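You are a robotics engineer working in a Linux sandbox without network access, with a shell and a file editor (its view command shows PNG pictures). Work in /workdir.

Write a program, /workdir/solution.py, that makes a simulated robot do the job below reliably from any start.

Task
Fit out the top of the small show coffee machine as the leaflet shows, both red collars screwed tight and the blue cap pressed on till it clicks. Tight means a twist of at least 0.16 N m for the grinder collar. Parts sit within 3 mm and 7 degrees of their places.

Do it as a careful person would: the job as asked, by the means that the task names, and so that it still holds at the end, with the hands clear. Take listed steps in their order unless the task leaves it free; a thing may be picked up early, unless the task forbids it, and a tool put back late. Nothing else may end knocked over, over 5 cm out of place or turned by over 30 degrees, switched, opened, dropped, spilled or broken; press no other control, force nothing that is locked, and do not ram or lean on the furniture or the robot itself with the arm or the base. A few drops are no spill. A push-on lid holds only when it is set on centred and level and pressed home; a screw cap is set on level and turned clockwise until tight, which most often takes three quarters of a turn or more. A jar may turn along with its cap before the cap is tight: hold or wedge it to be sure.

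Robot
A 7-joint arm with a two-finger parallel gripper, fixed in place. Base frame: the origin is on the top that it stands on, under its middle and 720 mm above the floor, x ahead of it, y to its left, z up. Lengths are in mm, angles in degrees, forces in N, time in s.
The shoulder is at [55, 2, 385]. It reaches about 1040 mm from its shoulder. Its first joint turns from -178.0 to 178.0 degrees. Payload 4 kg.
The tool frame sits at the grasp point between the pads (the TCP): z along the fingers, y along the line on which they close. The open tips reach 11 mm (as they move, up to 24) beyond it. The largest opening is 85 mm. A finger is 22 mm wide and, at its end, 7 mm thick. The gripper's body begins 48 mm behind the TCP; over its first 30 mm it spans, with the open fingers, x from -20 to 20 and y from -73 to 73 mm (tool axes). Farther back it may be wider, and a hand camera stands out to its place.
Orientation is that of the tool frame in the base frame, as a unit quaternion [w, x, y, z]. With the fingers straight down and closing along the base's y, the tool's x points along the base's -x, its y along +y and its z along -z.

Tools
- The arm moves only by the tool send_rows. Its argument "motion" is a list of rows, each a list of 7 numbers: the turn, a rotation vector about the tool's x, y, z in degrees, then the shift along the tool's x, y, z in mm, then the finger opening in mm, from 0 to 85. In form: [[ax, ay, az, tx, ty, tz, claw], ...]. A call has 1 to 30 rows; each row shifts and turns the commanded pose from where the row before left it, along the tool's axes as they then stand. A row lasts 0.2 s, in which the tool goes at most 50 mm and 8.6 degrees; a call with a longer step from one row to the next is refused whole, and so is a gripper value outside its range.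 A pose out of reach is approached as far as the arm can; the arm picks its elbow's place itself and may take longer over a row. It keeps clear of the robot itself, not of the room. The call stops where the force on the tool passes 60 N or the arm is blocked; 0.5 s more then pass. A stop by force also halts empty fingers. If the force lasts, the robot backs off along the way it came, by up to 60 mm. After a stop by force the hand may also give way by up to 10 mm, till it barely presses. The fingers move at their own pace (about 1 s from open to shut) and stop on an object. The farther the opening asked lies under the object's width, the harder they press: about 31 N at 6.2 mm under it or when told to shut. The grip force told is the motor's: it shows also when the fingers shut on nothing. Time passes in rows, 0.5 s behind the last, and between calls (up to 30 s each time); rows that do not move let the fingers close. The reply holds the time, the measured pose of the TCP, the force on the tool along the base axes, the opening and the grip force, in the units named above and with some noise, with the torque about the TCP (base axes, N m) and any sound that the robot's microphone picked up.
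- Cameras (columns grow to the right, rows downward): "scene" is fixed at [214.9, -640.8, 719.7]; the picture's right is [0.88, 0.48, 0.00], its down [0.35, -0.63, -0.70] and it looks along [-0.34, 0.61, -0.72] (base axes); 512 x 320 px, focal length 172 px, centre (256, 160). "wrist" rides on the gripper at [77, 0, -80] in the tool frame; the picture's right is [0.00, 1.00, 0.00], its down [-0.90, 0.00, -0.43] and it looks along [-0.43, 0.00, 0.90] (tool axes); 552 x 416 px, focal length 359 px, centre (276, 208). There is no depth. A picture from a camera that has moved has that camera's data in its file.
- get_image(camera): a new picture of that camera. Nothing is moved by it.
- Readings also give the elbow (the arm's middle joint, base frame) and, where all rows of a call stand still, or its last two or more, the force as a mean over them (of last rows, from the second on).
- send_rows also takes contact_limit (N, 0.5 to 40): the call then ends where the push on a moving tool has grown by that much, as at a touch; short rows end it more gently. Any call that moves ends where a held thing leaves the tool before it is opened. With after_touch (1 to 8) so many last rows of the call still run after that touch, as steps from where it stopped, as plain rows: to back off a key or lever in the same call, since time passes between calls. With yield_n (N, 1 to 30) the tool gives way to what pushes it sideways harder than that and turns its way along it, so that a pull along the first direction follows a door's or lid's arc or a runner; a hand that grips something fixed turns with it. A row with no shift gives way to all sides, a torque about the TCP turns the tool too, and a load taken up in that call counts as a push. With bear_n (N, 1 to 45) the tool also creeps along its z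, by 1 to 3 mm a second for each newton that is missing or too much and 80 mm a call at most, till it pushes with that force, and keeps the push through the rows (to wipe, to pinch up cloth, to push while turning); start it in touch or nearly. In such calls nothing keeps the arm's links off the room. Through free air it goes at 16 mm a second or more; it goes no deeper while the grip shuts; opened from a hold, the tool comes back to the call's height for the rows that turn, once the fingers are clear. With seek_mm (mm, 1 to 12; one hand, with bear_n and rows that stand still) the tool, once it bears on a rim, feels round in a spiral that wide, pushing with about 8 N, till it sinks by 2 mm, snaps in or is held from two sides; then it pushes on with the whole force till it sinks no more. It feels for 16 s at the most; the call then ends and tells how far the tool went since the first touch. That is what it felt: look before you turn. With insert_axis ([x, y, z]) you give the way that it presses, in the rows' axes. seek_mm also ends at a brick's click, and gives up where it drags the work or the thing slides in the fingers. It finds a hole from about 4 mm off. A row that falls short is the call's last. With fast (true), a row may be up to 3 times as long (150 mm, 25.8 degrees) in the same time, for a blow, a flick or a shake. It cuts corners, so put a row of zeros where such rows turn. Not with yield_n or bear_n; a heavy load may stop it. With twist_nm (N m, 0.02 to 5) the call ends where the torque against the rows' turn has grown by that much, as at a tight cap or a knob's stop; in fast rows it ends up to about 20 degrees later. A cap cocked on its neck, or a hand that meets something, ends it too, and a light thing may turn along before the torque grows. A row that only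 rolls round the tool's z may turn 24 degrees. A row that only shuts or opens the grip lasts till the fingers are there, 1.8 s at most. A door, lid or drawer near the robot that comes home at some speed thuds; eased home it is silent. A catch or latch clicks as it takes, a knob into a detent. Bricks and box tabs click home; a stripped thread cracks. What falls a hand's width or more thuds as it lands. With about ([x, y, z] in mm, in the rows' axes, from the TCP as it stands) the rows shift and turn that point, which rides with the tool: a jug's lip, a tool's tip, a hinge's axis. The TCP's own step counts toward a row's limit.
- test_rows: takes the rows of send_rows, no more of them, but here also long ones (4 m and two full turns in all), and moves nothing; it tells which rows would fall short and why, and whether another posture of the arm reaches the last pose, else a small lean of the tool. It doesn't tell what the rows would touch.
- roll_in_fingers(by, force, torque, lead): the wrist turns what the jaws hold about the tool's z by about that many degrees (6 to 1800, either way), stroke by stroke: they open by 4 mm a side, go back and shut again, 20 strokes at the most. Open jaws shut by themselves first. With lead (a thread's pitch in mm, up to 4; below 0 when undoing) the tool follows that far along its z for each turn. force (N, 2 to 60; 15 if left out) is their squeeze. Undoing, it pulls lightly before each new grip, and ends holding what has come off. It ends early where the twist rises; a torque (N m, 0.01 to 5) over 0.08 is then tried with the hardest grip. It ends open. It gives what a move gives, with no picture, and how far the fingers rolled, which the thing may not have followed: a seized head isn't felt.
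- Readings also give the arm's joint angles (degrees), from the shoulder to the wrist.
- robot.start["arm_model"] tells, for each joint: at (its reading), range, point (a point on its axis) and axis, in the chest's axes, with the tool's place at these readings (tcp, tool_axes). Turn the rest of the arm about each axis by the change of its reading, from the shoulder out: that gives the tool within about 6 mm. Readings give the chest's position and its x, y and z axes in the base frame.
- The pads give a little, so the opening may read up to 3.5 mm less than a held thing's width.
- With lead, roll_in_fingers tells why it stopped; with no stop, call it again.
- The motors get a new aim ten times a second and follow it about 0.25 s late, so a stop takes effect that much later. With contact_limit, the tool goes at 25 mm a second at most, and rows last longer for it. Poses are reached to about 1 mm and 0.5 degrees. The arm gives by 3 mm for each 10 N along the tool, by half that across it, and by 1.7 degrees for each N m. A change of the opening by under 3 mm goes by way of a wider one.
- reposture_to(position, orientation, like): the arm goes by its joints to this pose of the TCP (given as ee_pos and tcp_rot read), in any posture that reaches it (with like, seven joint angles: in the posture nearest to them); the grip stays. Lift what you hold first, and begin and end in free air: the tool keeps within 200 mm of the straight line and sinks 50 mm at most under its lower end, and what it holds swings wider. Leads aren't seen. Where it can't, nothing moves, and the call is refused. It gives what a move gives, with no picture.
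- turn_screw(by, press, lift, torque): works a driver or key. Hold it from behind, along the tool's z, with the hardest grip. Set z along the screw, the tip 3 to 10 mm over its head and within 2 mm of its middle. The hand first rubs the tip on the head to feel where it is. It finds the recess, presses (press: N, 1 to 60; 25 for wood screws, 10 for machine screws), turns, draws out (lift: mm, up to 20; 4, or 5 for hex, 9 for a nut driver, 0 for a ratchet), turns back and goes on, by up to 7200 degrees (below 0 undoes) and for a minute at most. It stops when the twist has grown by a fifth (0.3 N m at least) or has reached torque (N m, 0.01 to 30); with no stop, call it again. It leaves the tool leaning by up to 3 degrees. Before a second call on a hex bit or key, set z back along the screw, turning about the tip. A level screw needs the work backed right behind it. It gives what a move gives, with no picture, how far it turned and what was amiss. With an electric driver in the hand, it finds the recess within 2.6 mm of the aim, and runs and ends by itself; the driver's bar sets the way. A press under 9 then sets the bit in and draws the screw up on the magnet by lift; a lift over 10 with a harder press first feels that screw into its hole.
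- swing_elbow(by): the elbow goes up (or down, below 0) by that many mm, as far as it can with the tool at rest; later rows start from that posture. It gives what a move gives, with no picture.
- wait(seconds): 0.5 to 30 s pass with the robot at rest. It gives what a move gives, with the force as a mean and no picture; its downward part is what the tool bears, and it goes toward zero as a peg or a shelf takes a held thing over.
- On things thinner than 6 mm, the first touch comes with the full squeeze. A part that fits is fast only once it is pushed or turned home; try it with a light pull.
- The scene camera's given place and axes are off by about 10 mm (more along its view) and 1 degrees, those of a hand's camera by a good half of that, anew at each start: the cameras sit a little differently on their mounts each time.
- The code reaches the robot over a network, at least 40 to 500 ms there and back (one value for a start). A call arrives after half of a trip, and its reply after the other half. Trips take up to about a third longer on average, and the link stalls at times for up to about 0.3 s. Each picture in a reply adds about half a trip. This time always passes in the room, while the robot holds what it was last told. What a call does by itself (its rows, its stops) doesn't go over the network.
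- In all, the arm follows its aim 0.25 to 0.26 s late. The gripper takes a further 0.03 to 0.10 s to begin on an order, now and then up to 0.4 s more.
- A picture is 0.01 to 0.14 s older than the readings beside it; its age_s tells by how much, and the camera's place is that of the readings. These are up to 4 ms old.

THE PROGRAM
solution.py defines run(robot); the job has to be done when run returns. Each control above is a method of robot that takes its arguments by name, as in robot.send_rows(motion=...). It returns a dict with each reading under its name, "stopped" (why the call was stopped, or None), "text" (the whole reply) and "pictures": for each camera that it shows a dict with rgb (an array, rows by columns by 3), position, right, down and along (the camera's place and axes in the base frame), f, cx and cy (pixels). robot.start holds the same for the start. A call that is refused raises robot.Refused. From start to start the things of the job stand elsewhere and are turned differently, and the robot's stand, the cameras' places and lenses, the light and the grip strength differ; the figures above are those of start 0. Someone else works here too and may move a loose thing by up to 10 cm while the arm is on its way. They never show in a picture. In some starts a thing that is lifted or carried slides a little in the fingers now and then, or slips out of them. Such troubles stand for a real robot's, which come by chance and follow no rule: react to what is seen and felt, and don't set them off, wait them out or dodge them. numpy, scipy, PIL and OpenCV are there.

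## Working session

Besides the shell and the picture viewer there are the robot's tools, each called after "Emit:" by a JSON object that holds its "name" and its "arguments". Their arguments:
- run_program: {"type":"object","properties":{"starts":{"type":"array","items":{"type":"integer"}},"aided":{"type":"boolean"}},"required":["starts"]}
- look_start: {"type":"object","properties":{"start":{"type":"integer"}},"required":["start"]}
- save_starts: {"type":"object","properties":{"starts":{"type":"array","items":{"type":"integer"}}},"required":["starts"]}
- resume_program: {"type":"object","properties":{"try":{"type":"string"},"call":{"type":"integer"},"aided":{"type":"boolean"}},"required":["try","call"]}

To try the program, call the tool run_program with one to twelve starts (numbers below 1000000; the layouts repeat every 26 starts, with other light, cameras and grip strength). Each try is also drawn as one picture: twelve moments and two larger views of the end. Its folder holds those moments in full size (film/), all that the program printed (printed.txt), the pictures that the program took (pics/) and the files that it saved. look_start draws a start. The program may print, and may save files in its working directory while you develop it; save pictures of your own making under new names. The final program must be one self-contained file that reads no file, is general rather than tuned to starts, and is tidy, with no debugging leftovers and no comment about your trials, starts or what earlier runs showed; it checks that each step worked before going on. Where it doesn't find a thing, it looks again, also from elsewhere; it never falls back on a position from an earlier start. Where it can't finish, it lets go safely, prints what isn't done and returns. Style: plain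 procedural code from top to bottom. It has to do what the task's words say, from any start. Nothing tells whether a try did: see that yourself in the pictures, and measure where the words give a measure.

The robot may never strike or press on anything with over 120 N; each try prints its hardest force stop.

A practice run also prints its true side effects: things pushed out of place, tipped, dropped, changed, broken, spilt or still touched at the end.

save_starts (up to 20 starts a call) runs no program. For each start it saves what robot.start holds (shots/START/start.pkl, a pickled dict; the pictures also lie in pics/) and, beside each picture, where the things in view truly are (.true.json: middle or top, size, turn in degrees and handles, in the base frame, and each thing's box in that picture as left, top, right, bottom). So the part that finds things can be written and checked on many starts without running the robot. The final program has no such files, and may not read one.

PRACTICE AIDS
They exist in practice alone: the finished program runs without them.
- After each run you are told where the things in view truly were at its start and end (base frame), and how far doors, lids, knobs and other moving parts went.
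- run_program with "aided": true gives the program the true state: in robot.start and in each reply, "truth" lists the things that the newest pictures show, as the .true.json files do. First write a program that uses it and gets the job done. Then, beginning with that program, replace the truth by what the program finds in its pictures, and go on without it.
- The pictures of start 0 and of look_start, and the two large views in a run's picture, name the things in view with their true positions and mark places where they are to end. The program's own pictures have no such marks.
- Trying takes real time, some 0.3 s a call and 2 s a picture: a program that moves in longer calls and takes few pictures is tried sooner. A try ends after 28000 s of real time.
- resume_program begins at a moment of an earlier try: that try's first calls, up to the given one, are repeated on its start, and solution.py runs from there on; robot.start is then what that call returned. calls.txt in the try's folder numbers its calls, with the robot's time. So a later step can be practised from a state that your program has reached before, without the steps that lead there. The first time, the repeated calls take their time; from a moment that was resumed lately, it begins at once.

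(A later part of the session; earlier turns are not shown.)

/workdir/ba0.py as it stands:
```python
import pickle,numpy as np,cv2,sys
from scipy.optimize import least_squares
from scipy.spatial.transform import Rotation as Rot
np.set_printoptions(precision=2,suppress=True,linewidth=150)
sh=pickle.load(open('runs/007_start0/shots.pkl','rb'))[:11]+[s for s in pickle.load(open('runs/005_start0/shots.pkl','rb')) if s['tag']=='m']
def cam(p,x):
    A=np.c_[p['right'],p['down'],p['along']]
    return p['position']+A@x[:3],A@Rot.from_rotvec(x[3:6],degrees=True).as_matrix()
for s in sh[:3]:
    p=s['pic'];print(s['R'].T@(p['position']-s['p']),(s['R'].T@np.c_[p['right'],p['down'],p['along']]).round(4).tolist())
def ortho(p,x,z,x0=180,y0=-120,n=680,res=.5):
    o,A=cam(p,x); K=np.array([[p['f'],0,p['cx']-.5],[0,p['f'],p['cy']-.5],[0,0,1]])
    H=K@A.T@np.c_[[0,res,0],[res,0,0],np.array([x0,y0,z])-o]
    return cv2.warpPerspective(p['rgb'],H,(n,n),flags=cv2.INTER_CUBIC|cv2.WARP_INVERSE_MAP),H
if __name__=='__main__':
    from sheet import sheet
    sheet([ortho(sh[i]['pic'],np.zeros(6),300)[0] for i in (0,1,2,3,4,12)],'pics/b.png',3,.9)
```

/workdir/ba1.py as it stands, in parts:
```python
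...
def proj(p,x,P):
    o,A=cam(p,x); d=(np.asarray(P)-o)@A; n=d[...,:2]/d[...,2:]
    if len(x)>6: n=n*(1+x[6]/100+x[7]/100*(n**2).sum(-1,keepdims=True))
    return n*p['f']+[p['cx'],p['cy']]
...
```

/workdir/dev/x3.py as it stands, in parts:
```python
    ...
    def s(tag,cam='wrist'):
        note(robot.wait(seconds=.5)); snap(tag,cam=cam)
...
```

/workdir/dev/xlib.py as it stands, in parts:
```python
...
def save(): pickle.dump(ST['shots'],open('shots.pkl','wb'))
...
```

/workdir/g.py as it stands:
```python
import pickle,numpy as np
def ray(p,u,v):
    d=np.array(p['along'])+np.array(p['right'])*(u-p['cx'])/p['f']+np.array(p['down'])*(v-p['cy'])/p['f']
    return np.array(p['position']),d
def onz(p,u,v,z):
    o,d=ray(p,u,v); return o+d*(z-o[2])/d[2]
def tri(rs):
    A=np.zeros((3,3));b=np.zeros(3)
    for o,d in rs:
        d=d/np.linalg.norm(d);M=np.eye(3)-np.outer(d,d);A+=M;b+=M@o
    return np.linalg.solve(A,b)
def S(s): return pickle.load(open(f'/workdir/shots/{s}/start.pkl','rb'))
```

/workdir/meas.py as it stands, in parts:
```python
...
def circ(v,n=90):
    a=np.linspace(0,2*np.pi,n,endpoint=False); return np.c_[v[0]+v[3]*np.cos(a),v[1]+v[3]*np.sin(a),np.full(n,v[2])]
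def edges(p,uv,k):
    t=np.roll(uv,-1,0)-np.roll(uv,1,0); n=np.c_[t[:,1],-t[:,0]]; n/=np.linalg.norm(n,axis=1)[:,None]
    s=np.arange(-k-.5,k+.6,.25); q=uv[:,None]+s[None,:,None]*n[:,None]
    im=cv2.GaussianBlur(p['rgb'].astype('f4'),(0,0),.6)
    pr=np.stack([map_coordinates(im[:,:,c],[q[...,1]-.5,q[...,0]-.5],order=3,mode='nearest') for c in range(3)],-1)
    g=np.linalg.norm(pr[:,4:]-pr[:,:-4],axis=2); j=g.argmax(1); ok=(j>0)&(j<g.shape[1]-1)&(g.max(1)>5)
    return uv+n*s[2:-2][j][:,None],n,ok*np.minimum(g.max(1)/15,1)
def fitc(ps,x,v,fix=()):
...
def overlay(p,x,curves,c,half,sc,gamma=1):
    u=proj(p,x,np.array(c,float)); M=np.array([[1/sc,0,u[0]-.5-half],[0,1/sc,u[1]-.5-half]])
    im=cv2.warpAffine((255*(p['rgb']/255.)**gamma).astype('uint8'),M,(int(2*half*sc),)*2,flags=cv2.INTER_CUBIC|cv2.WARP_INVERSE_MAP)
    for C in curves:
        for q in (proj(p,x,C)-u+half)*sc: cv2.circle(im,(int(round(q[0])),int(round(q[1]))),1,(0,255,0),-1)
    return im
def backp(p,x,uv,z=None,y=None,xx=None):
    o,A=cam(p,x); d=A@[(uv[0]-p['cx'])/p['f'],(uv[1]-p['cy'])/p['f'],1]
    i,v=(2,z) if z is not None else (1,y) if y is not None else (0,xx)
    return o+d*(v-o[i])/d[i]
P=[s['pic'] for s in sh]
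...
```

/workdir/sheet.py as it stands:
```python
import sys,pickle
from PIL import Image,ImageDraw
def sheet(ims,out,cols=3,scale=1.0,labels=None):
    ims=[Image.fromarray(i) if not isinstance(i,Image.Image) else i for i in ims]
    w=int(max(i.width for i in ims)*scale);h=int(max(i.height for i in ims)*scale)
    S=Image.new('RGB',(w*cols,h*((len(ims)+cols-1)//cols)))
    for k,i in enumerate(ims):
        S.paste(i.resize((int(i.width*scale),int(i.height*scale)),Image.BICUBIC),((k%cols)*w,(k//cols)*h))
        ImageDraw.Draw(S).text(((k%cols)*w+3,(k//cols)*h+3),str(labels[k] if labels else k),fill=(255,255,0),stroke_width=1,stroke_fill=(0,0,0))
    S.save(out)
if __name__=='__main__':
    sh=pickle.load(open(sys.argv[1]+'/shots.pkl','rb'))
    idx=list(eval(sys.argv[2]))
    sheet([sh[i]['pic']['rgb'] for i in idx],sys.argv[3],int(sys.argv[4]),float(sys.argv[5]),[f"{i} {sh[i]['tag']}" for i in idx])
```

View /workdir/pics/a.png

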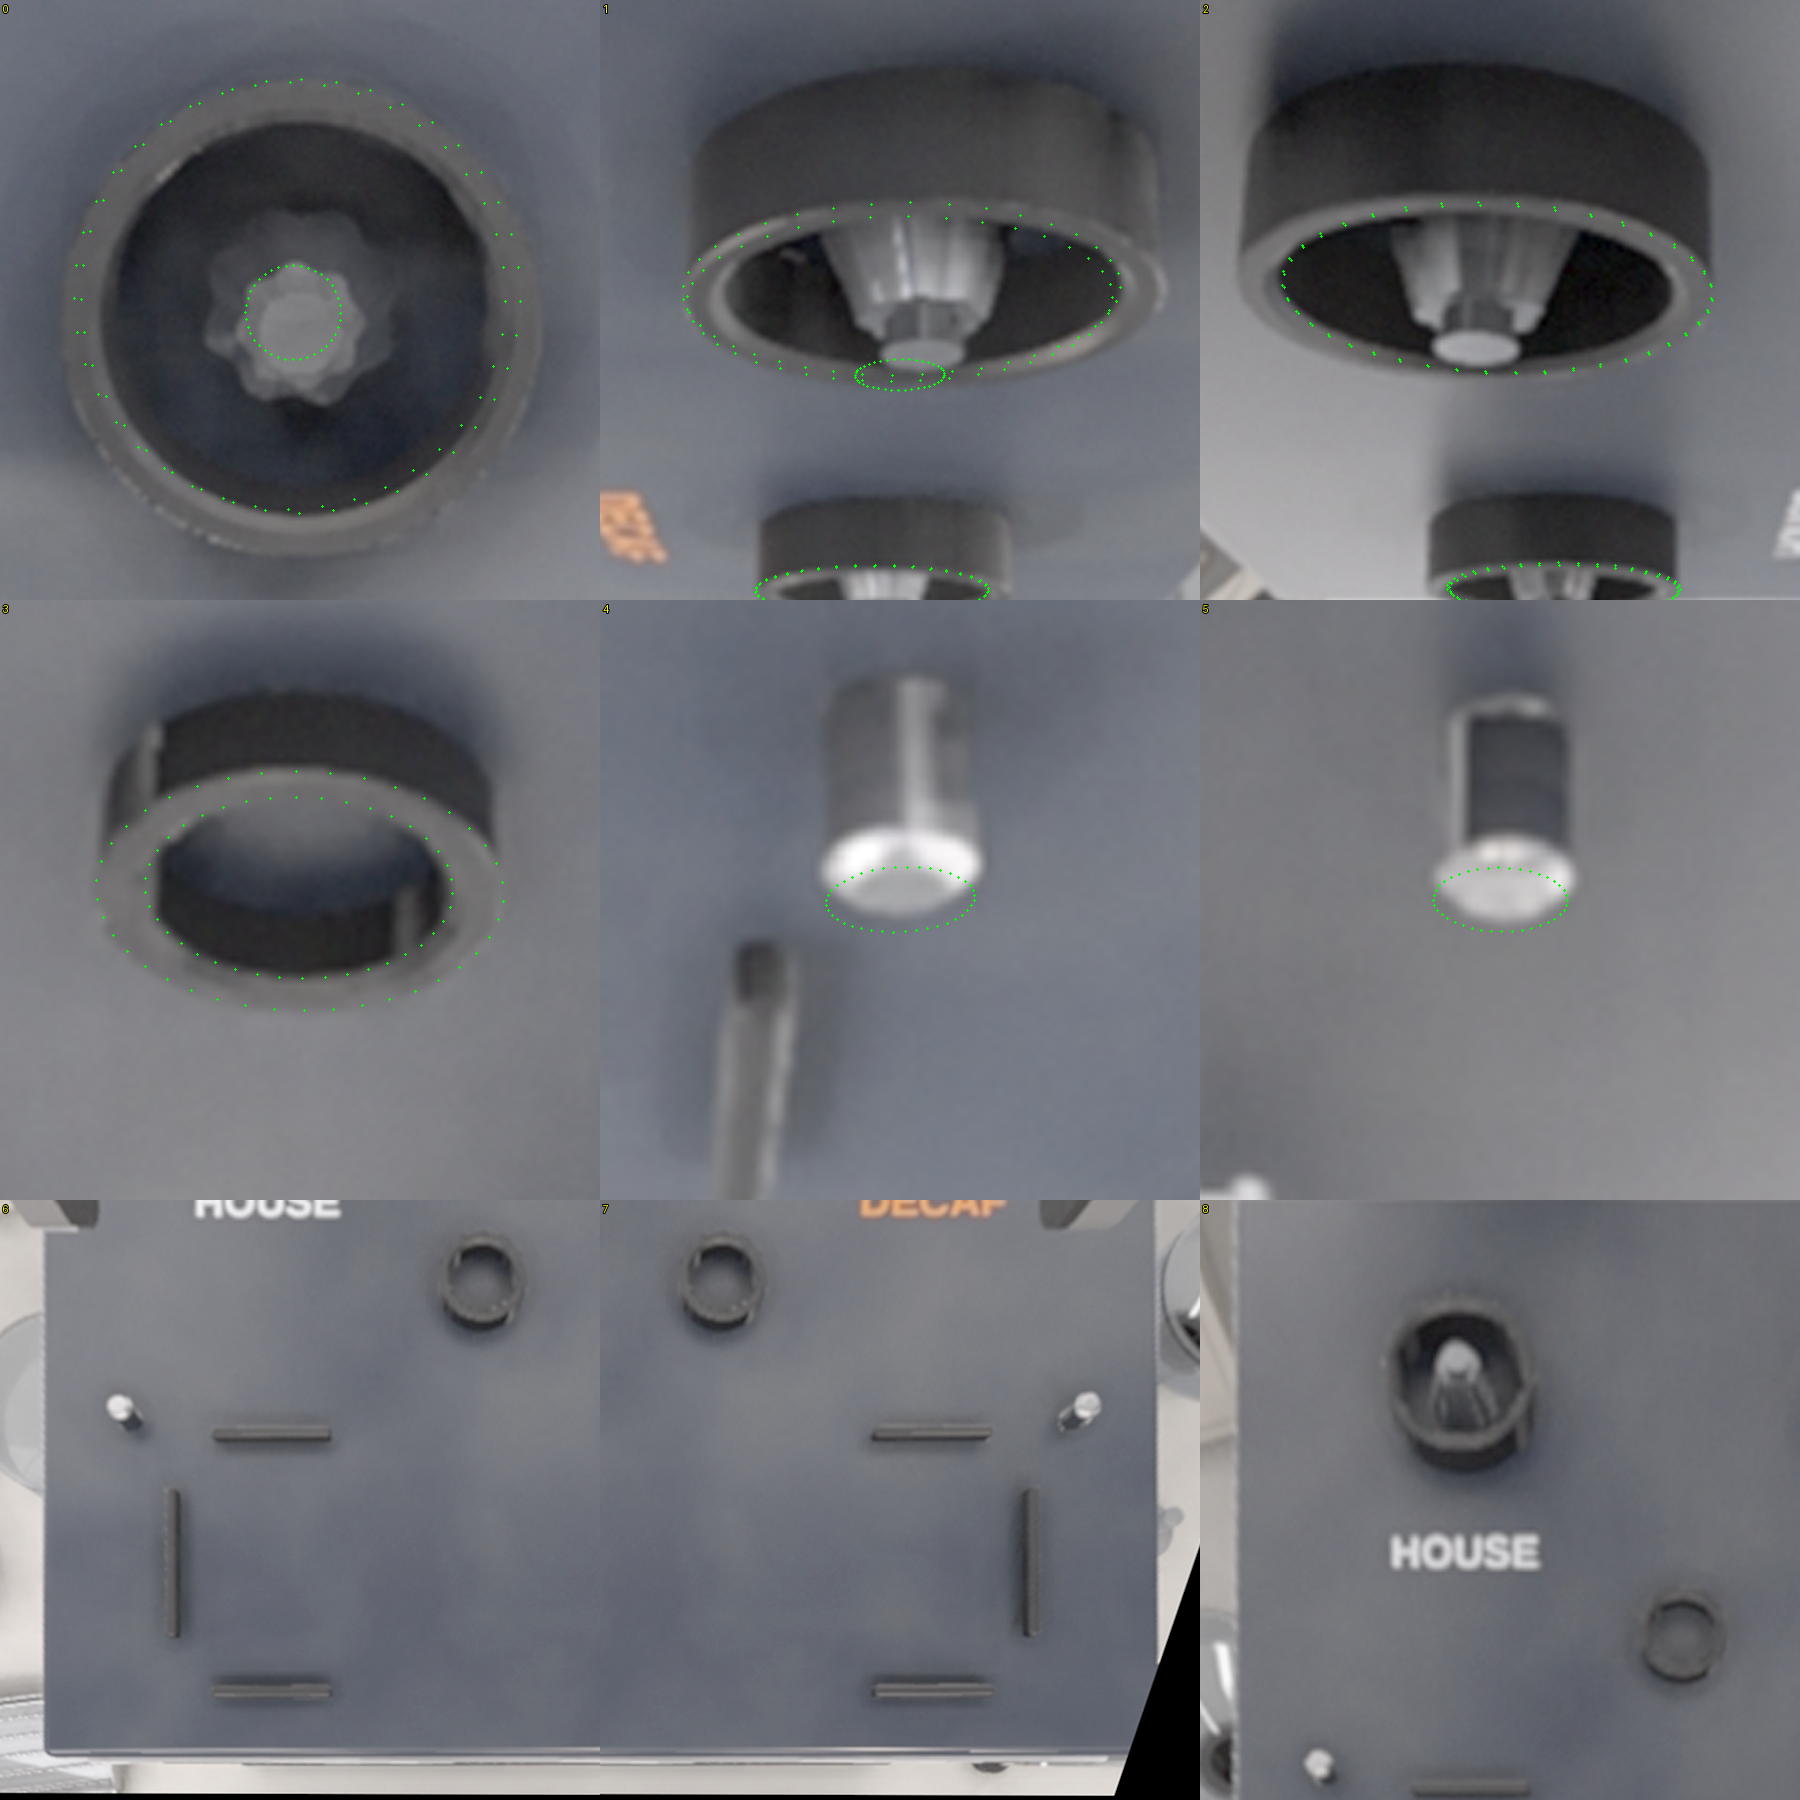

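```bash
cd /workdir; sed -i '/^for s in sh\[:3\]/,+1d' ba0.py; cat > meas2.py <<'E'
from meas import *
C={}
for name,ids,v in (('neckHo',(5,6,14,3),(237.4,-20.7,303,24.3)),('neckHi',(5,6,14,3),(237.4,-20.7,303,20.5)),('neckDo',(7,15,16,4,3),(237.1,121.4,303,24.3)),('neckDi',(7,15,16,4,3),(237.1,121.4,303,20.5)),
    ('pinH',(9,10,15,2,3),(361.3,-67.4,299.5,4.2)),('pinD',(0,4,16,14,3),(361,168.5,299.5,4.2)),('coneH',(5,6,15,2),(237.4,-20.7,309,4)),('coneD',(7,16,4,3),(237.1,121.4,309,4))):
    C[name]=fitc([P[i] for i in ids],X,v); print(name,C[name])
cv=[circ(v,40) for v in C.values()]
out=[overlay(P[i],X,cv,C[n][:3],h,300/h,.6) for i,n,h in ((5,'neckHo',80),(6,'neckHo',70),(7,'neckDo',70))]
sheet(out,'pics/a.png',3,1)
for z in (293,290):
    ims=[ortho(P[i],X,z,170,-110,960,1/3)[0].astype('f4') for i in (0,1,2,3,4,11,12)]
    M=np.median(ims,0).mean(2)
    if z==293:
        cv2.imwrite('pics/b.png',255*(M/255)**.6)
        for n,(x0,x1,y0,y1) in dict(a=(365,385,-45,10),b=(365,385,92,147),c=(450,470,-45,10),d=(450,470,92,147),e=(385,450,-63,-43),f=(385,450,143,163)).items():
            w=M[(x0-170)*3:(x1-170)*3,(y0+110)*3:(y1+110)*3]; w=np.clip(np.median(w)-w-5,0,15); yy,xx=np.mgrid[:w.shape[0],:w.shape[1]]
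            print(n,(w*yy).sum()/w.sum()/3+x0,(w*xx).sum()/w.sum()/3+y0)
    else:
        for xx in (200,330,460):
            g=np.abs(np.diff(M[(xx-170)*3-20:(xx-170)*3+20].mean(0))); print('sides at',xx,(g[:90].argmax()+.5)/3-110,(g[870:].argmax()+870.5)/3-110)
        g=np.abs(np.diff(M[:,100:860].mean(1))); print('back/front',(g[:60].argmax()+.5)/3+170,(g[900:].argmax()+900.5)/3+170)
S7=pickle.load(open('runs/007_start0/shots.pkl','rb'))
from PIL import Image
sheet([S7[i]['pic']['rgb'] for i in (11,12,13)]+[pickle.load(open('runs/005_start0/shots.pkl','rb'))[1]['pic']['rgb']],'pics/c.png',2,2)
E
python3 meas2.py
```

```text
neckHo [237.49 -21.83 303.58  24.44]
neckHi [237.25 -21.55 302.87  20.45]
neckDo [237.32 122.49 303.77  24.52]
neckDi [237.14 122.64 303.02  20.26]
pinH [361.2  -67.56 299.76   4.03]
pinD [360.9  168.76 299.61   3.94]
coneH [237.22 -21.57 309.08   4.14]
coneD [236.85 122.72 309.16   4.35]
a 370.46507684563085 -15.309114005671262
b 369.4969744421587 120.7826346280367
c 452.5443722713586 -17.595616897630283
d 452.63462594849636 119.61036929699819
e 410.56952928536316 -49.9632976525369
f 409.3867856847219 151.72722734536566
sides at 200 -100.83333333333333 207.16666666666669
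sides at 330 -97.83333333333333 207.16666666666669
sides at 460 -98.16666666666667 198.83333333333331
back/front 170.5 471.8333333333333[ WARN:0@4.423] global loadsave.cpp:1063 imwrite_ Unsupported depth image for selected encoder is fallbacked to CV_8U.
```

View /workdir/pics/a.png

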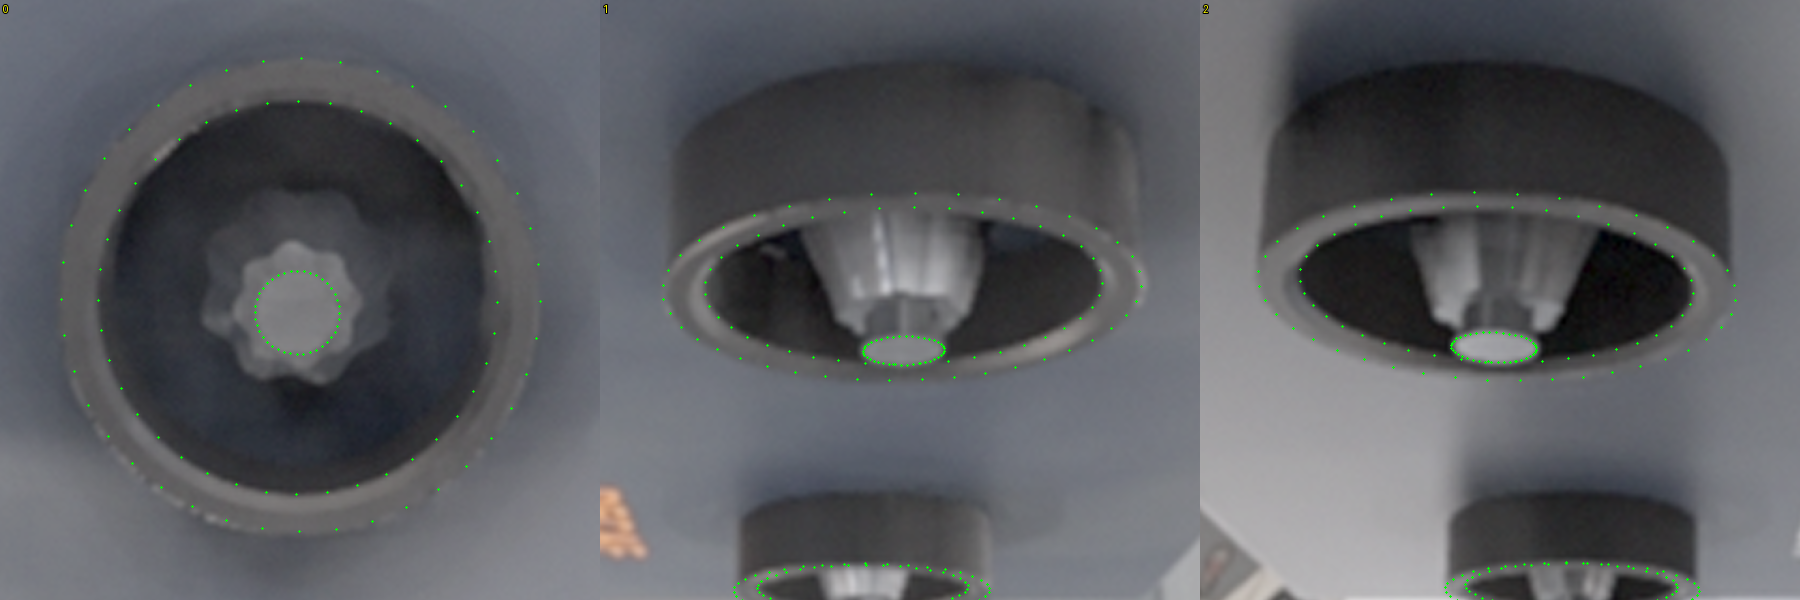

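View /workdir/pics/c.png

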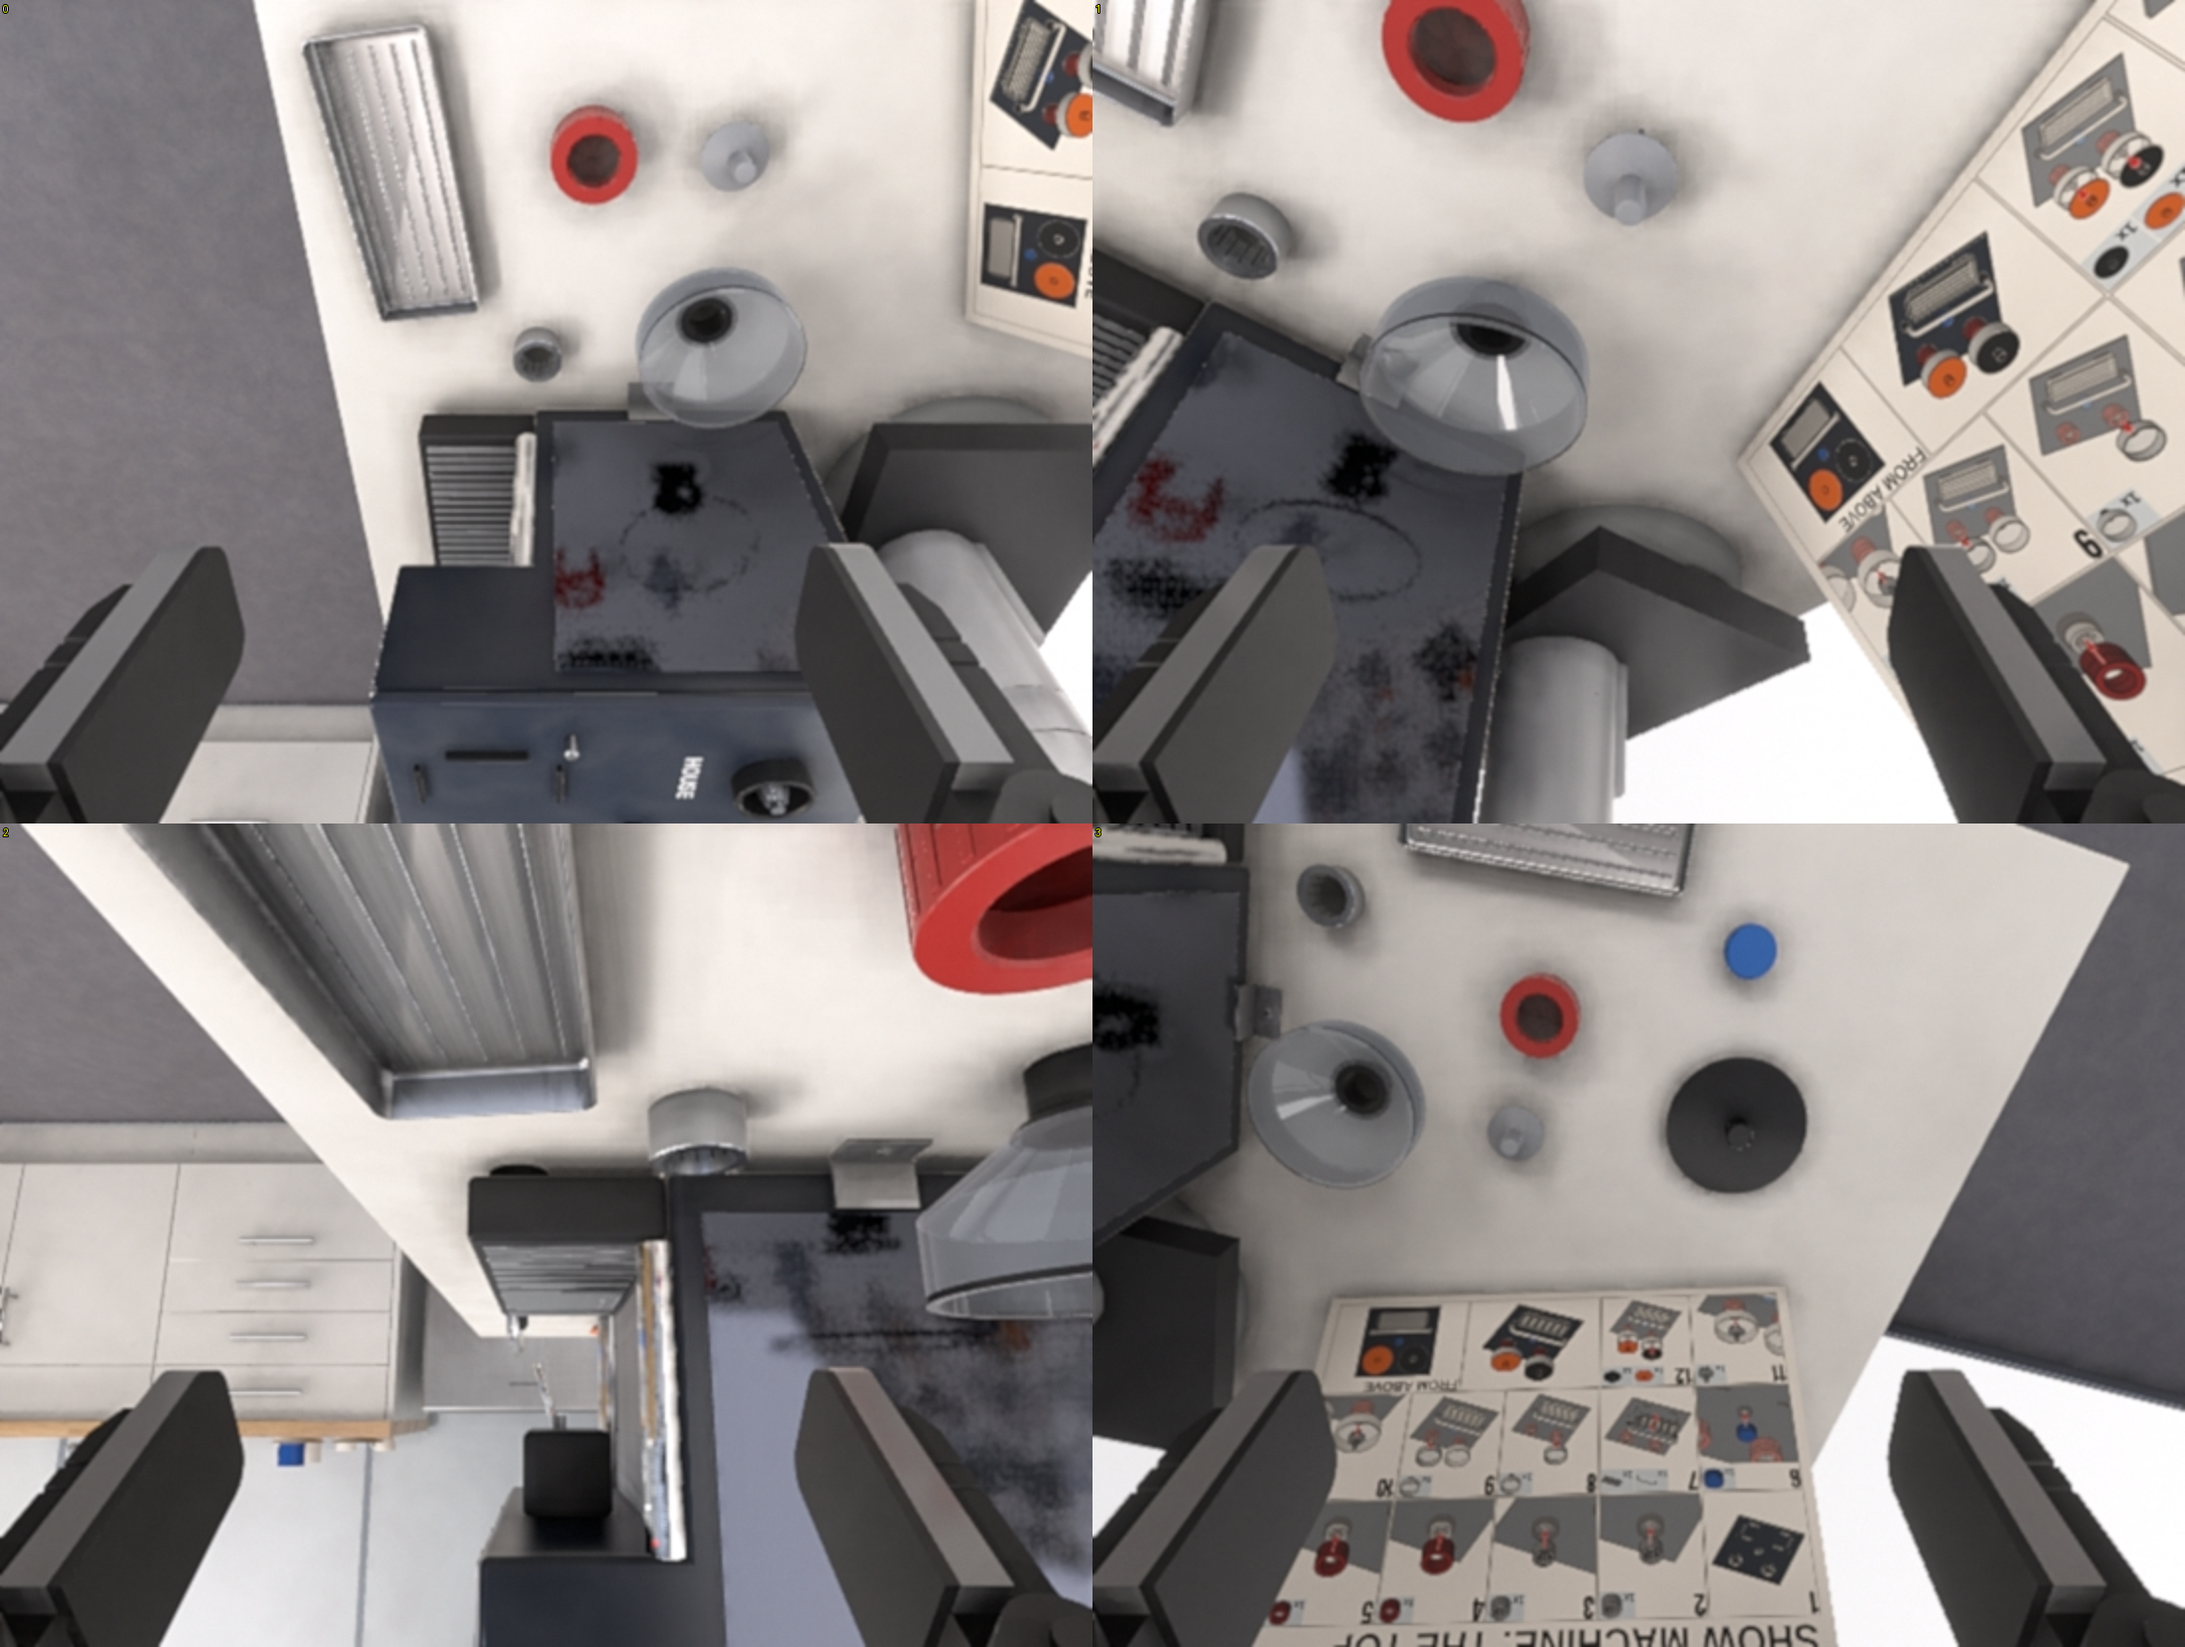

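```bash
cd /workdir; cat > meas3.py <<'E'
from meas import *
from g import tri
S7=[s['pic'] for s in pickle.load(open('runs/007_start0/shots.pkl','rb'))]
S5=[s['pic'] for s in pickle.load(open('runs/005_start0/shots.pkl','rb'))]
def ray(p,uv,x=X):
    o,A=cam(p,x); return o,A@[(uv[0]-p['cx'])/p['f'],(uv[1]-p['cy'])/p['f'],1]
h=lambda u,v:((u%1104)/2,(v%832)/2)
M0=np.array([327.2,50.55,0])
for uv in ((543,417),(793,415),(403,573),(538,573),(375,712)): print('side',backp(S7[11],X,h(*uv),y=-94.5)-M0)
print('tray',tri([ray(S7[11],h(427,421)),ray(S7[13],h(474,1192))])-M0,tri([ray(S7[11],h(424,440)),ray(S7[13],h(473,1250))])-M0)
print('over',tri([ray(S7[11],h(403,573)),ray(S7[13],h(485,1575))])-M0)
print('brk',backp(S7[13],X,h(852,1152),z=0)-M0,backp(S7[13],X,h(942,1152),z=0)-M0,backp(S7[13],X,h(843,1220),y=-96)-M0)
print('plate',tri([ray(S7[11],h(883,429)),ray(S7[12],h(1615,533))]),tri([ray(S7[11],h(897,455)),ray(S7[12],h(1617,563)),ray(S5[1],h(1232,1272))]))
print('plate far',backp(S7[12],X,h(1830,665),z=100))
print('disc',[backp(S7[12],X,h(*uv),z=0) for uv in ((1545,535),(1640,510),(1740,545))])
print('leaf',backp(S5[1],X,h(1345,1312),z=0),backp(S5[1],X,h(1805,1300),z=0),'table',backp(S5[1],X,h(2150,874),z=0))
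k=lambda u,v:((u%993)/1.8,(v%748)/1.8)
print('leaftop',tri([ray(S5[6],k(1403,1462)),ray(S7[10],((1626-1214)/1.1,(1272-914)/1.1))]))
# parts, start 52
sh2=pickle.load(open('runs/006_start52/shots.pkl','rb')); Q=[s['pic'] for s in sh2]
# calibrate on collar top / cap / orange lid
obs=[(0,(259,250),(344,-318,32)),(1,(773,203),(344,-318,32)),(2,(1299,195),(344,-318,32)),(3,(254,742),(383,-156,24)),(4,(776,730),(383,-156,24)),(7,(1298,710),(249,-319,56)),(8,(257,1158),(249,-319,56)),(10,(770,1270),(431,-456,19)),(11,(1294,1254),(431,-456,19))]
f=lambda x:np.concatenate([proj(Q[i],x,np.array(c))-[376-(u%520)/2.6,308-(v%520)/2.6] for i,(u,v),c in obs]+[x/[6,6,6,.6,.6,.6]])
x2=least_squares(f,np.zeros(6)).x; print(x2)
items=[('collar o',(0,1,2,18),(344,-318,32,29)),('collar i',(0,1,2,18),(344,-318,32,18)),('burr o',(3,4,18),(383,-156,24,19.7)),('burr i',(3,4,18),(383,-156,24,15)),('hopper rim',(5,6,18),(252,-196,86,56.5)),('hopper2 rim',(21,27,22),(181,410,86,56.5)),('hopper sh',(21,27,22),(181,410,54,56.5)),('hopper fl',(21,27,22),(181,410,23,22)),
 ('guard',(7,8,18),(249,-319,24,23)),('stem',(7,8,18),(249,-319,55,7)),('lid',(25,26),(322,636,10,58.5)),('knob',(25,26),(322,636,29,11)),('hlid',(9,18),(300,-492,10,58.5)),('cap',(10,11,18),(431,-456,17.5,19))]
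V=[np.array(v,float) for _,_,v in items]
for kk in (4,3,2,2,1.5):
    E=[[edges(Q[i],proj(Q[i],x2,circ(v)),kk) for i in ids] for (_,ids,_),v in zip(items,V)]
    def g(w):
        out=[f(w[:6])*.5]
        for j,(_,ids,_) in enumerate(items):
            out+=[((proj(Q[i],w[:6],circ(w[6+4*j:10+4*j]))-e)*n).sum(1)*w_ for i,(e,n,w_) in zip(ids,E[j])]
        return np.concatenate(out)
    w=least_squares(g,np.r_[x2,np.ravel(V)],loss='cauchy',f_scale=.5).x; x2=w[:6]; V=list(w[6:].reshape(-1,4))
print(x2)
for it,v in zip(items,V): print(it[0],v)
np.save('x52.npy',x2)
# side elevations with a 5 mm grid
out=[]
for i,c,half in ((2,V[0],35),(4,V[2],35),(8,V[8],35),(11,V[13],35),(6,V[4],70),(26,V[10],70),(2,V[4],35),(24,np.array([482,516]),35),(23,np.array([482,516]),35)):
    p=Q[i]; o,A=cam(p,x2); d=np.r_[c[:2]-o[:2],0]; d/=np.linalg.norm(d); r=np.cross(d,[0,0,1]); res=half/300
    K=np.array([[p['f'],0,p['cx']-.5],[0,p['f'],p['cy']-.5],[0,0,1]])
    H=K@A.T@np.c_[r*res,[0,0,-res],np.r_[c[:2],2*half-10]-r*half-o]
    im=cv2.warpPerspective((255*(p['rgb']/255.)**.7).astype('uint8'),H,(600,600),flags=cv2.INTER_CUBIC|cv2.WARP_INVERSE_MAP)
    st=5 if half<50 else 10
    for a in range(-half,half,st):
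        for z in range(0,2*half-10,st): cv2.circle(im,(int((a+half)/res),int((2*half-10-z)/res)),2 if a==0 or z==0 else 1,(0,255,0),-1)
    out.append(im)
sheet(out,'pics/a.png',3,1)
E
python3 meas3.py
```

```text
side [  56.55 -145.05    9.74]
side [-161.41 -145.05    5.1 ]
side [ 147.97 -145.05  186.13]
side [  57.73 -145.05  185.6 ]
side [ 146.5  -145.05  286.59]
tray [ 157.41 -140.26    9.89] [ 156.02 -143.29   40.47]
over [ 147.52 -145.92  186.88]
brk [ -21.49 -169.86    0.  ] [ -63.4  -169.93    0.  ] [ -23.99 -146.55   26.21]
plate [ 120.72 -128.37   69.39] [ 114.98 -123.74   90.63]
plate far [ -88.34 -130.18  100.  ]
disc [array([104.8 ,  -6.32,   0.  ]), array([ 65.81, -84.88,   0.  ]), array([ -31.16, -100.86,    0.  ])]
leaf [  34.82 -182.47    0.  ] [ 166.19 -589.34    0.  ] table [ 560.35 -696.29    0.  ]
leaftop [ -98.67 -232.9   264.38]
[-1.25 -0.31 -6.43  0.01  0.12  0.05]
[-1.48 -2.78 -2.63 -0.57  0.19  0.09]
collar o [ 344.34 -318.09   31.52   28.79]
collar i [ 345.18 -318.99   31.48   16.97]
burr o [ 382.71 -156.55   24.29   19.34]
burr i [ 382.72 -156.7    24.41   14.71]
hopper rim [ 251.91 -195.99   86.2    57.87]
hopper2 rim [180.25 409.21  85.6   58.52]
hopper sh [181.45 410.25  52.69  56.41]
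hopper fl [181.31 407.59  26.79  21.56]
guard [ 249.05 -319.01   23.84   22.88]
stem [ 249.48 -319.26   55.75    6.59]
lid [322.51 635.79  10.1   58.32]
knob [322.64 636.46  29.43  11.19]
hlid [ 299.26 -491.72    9.68   58.24]
cap [ 430.42 -455.97   17.19   18.66]
```

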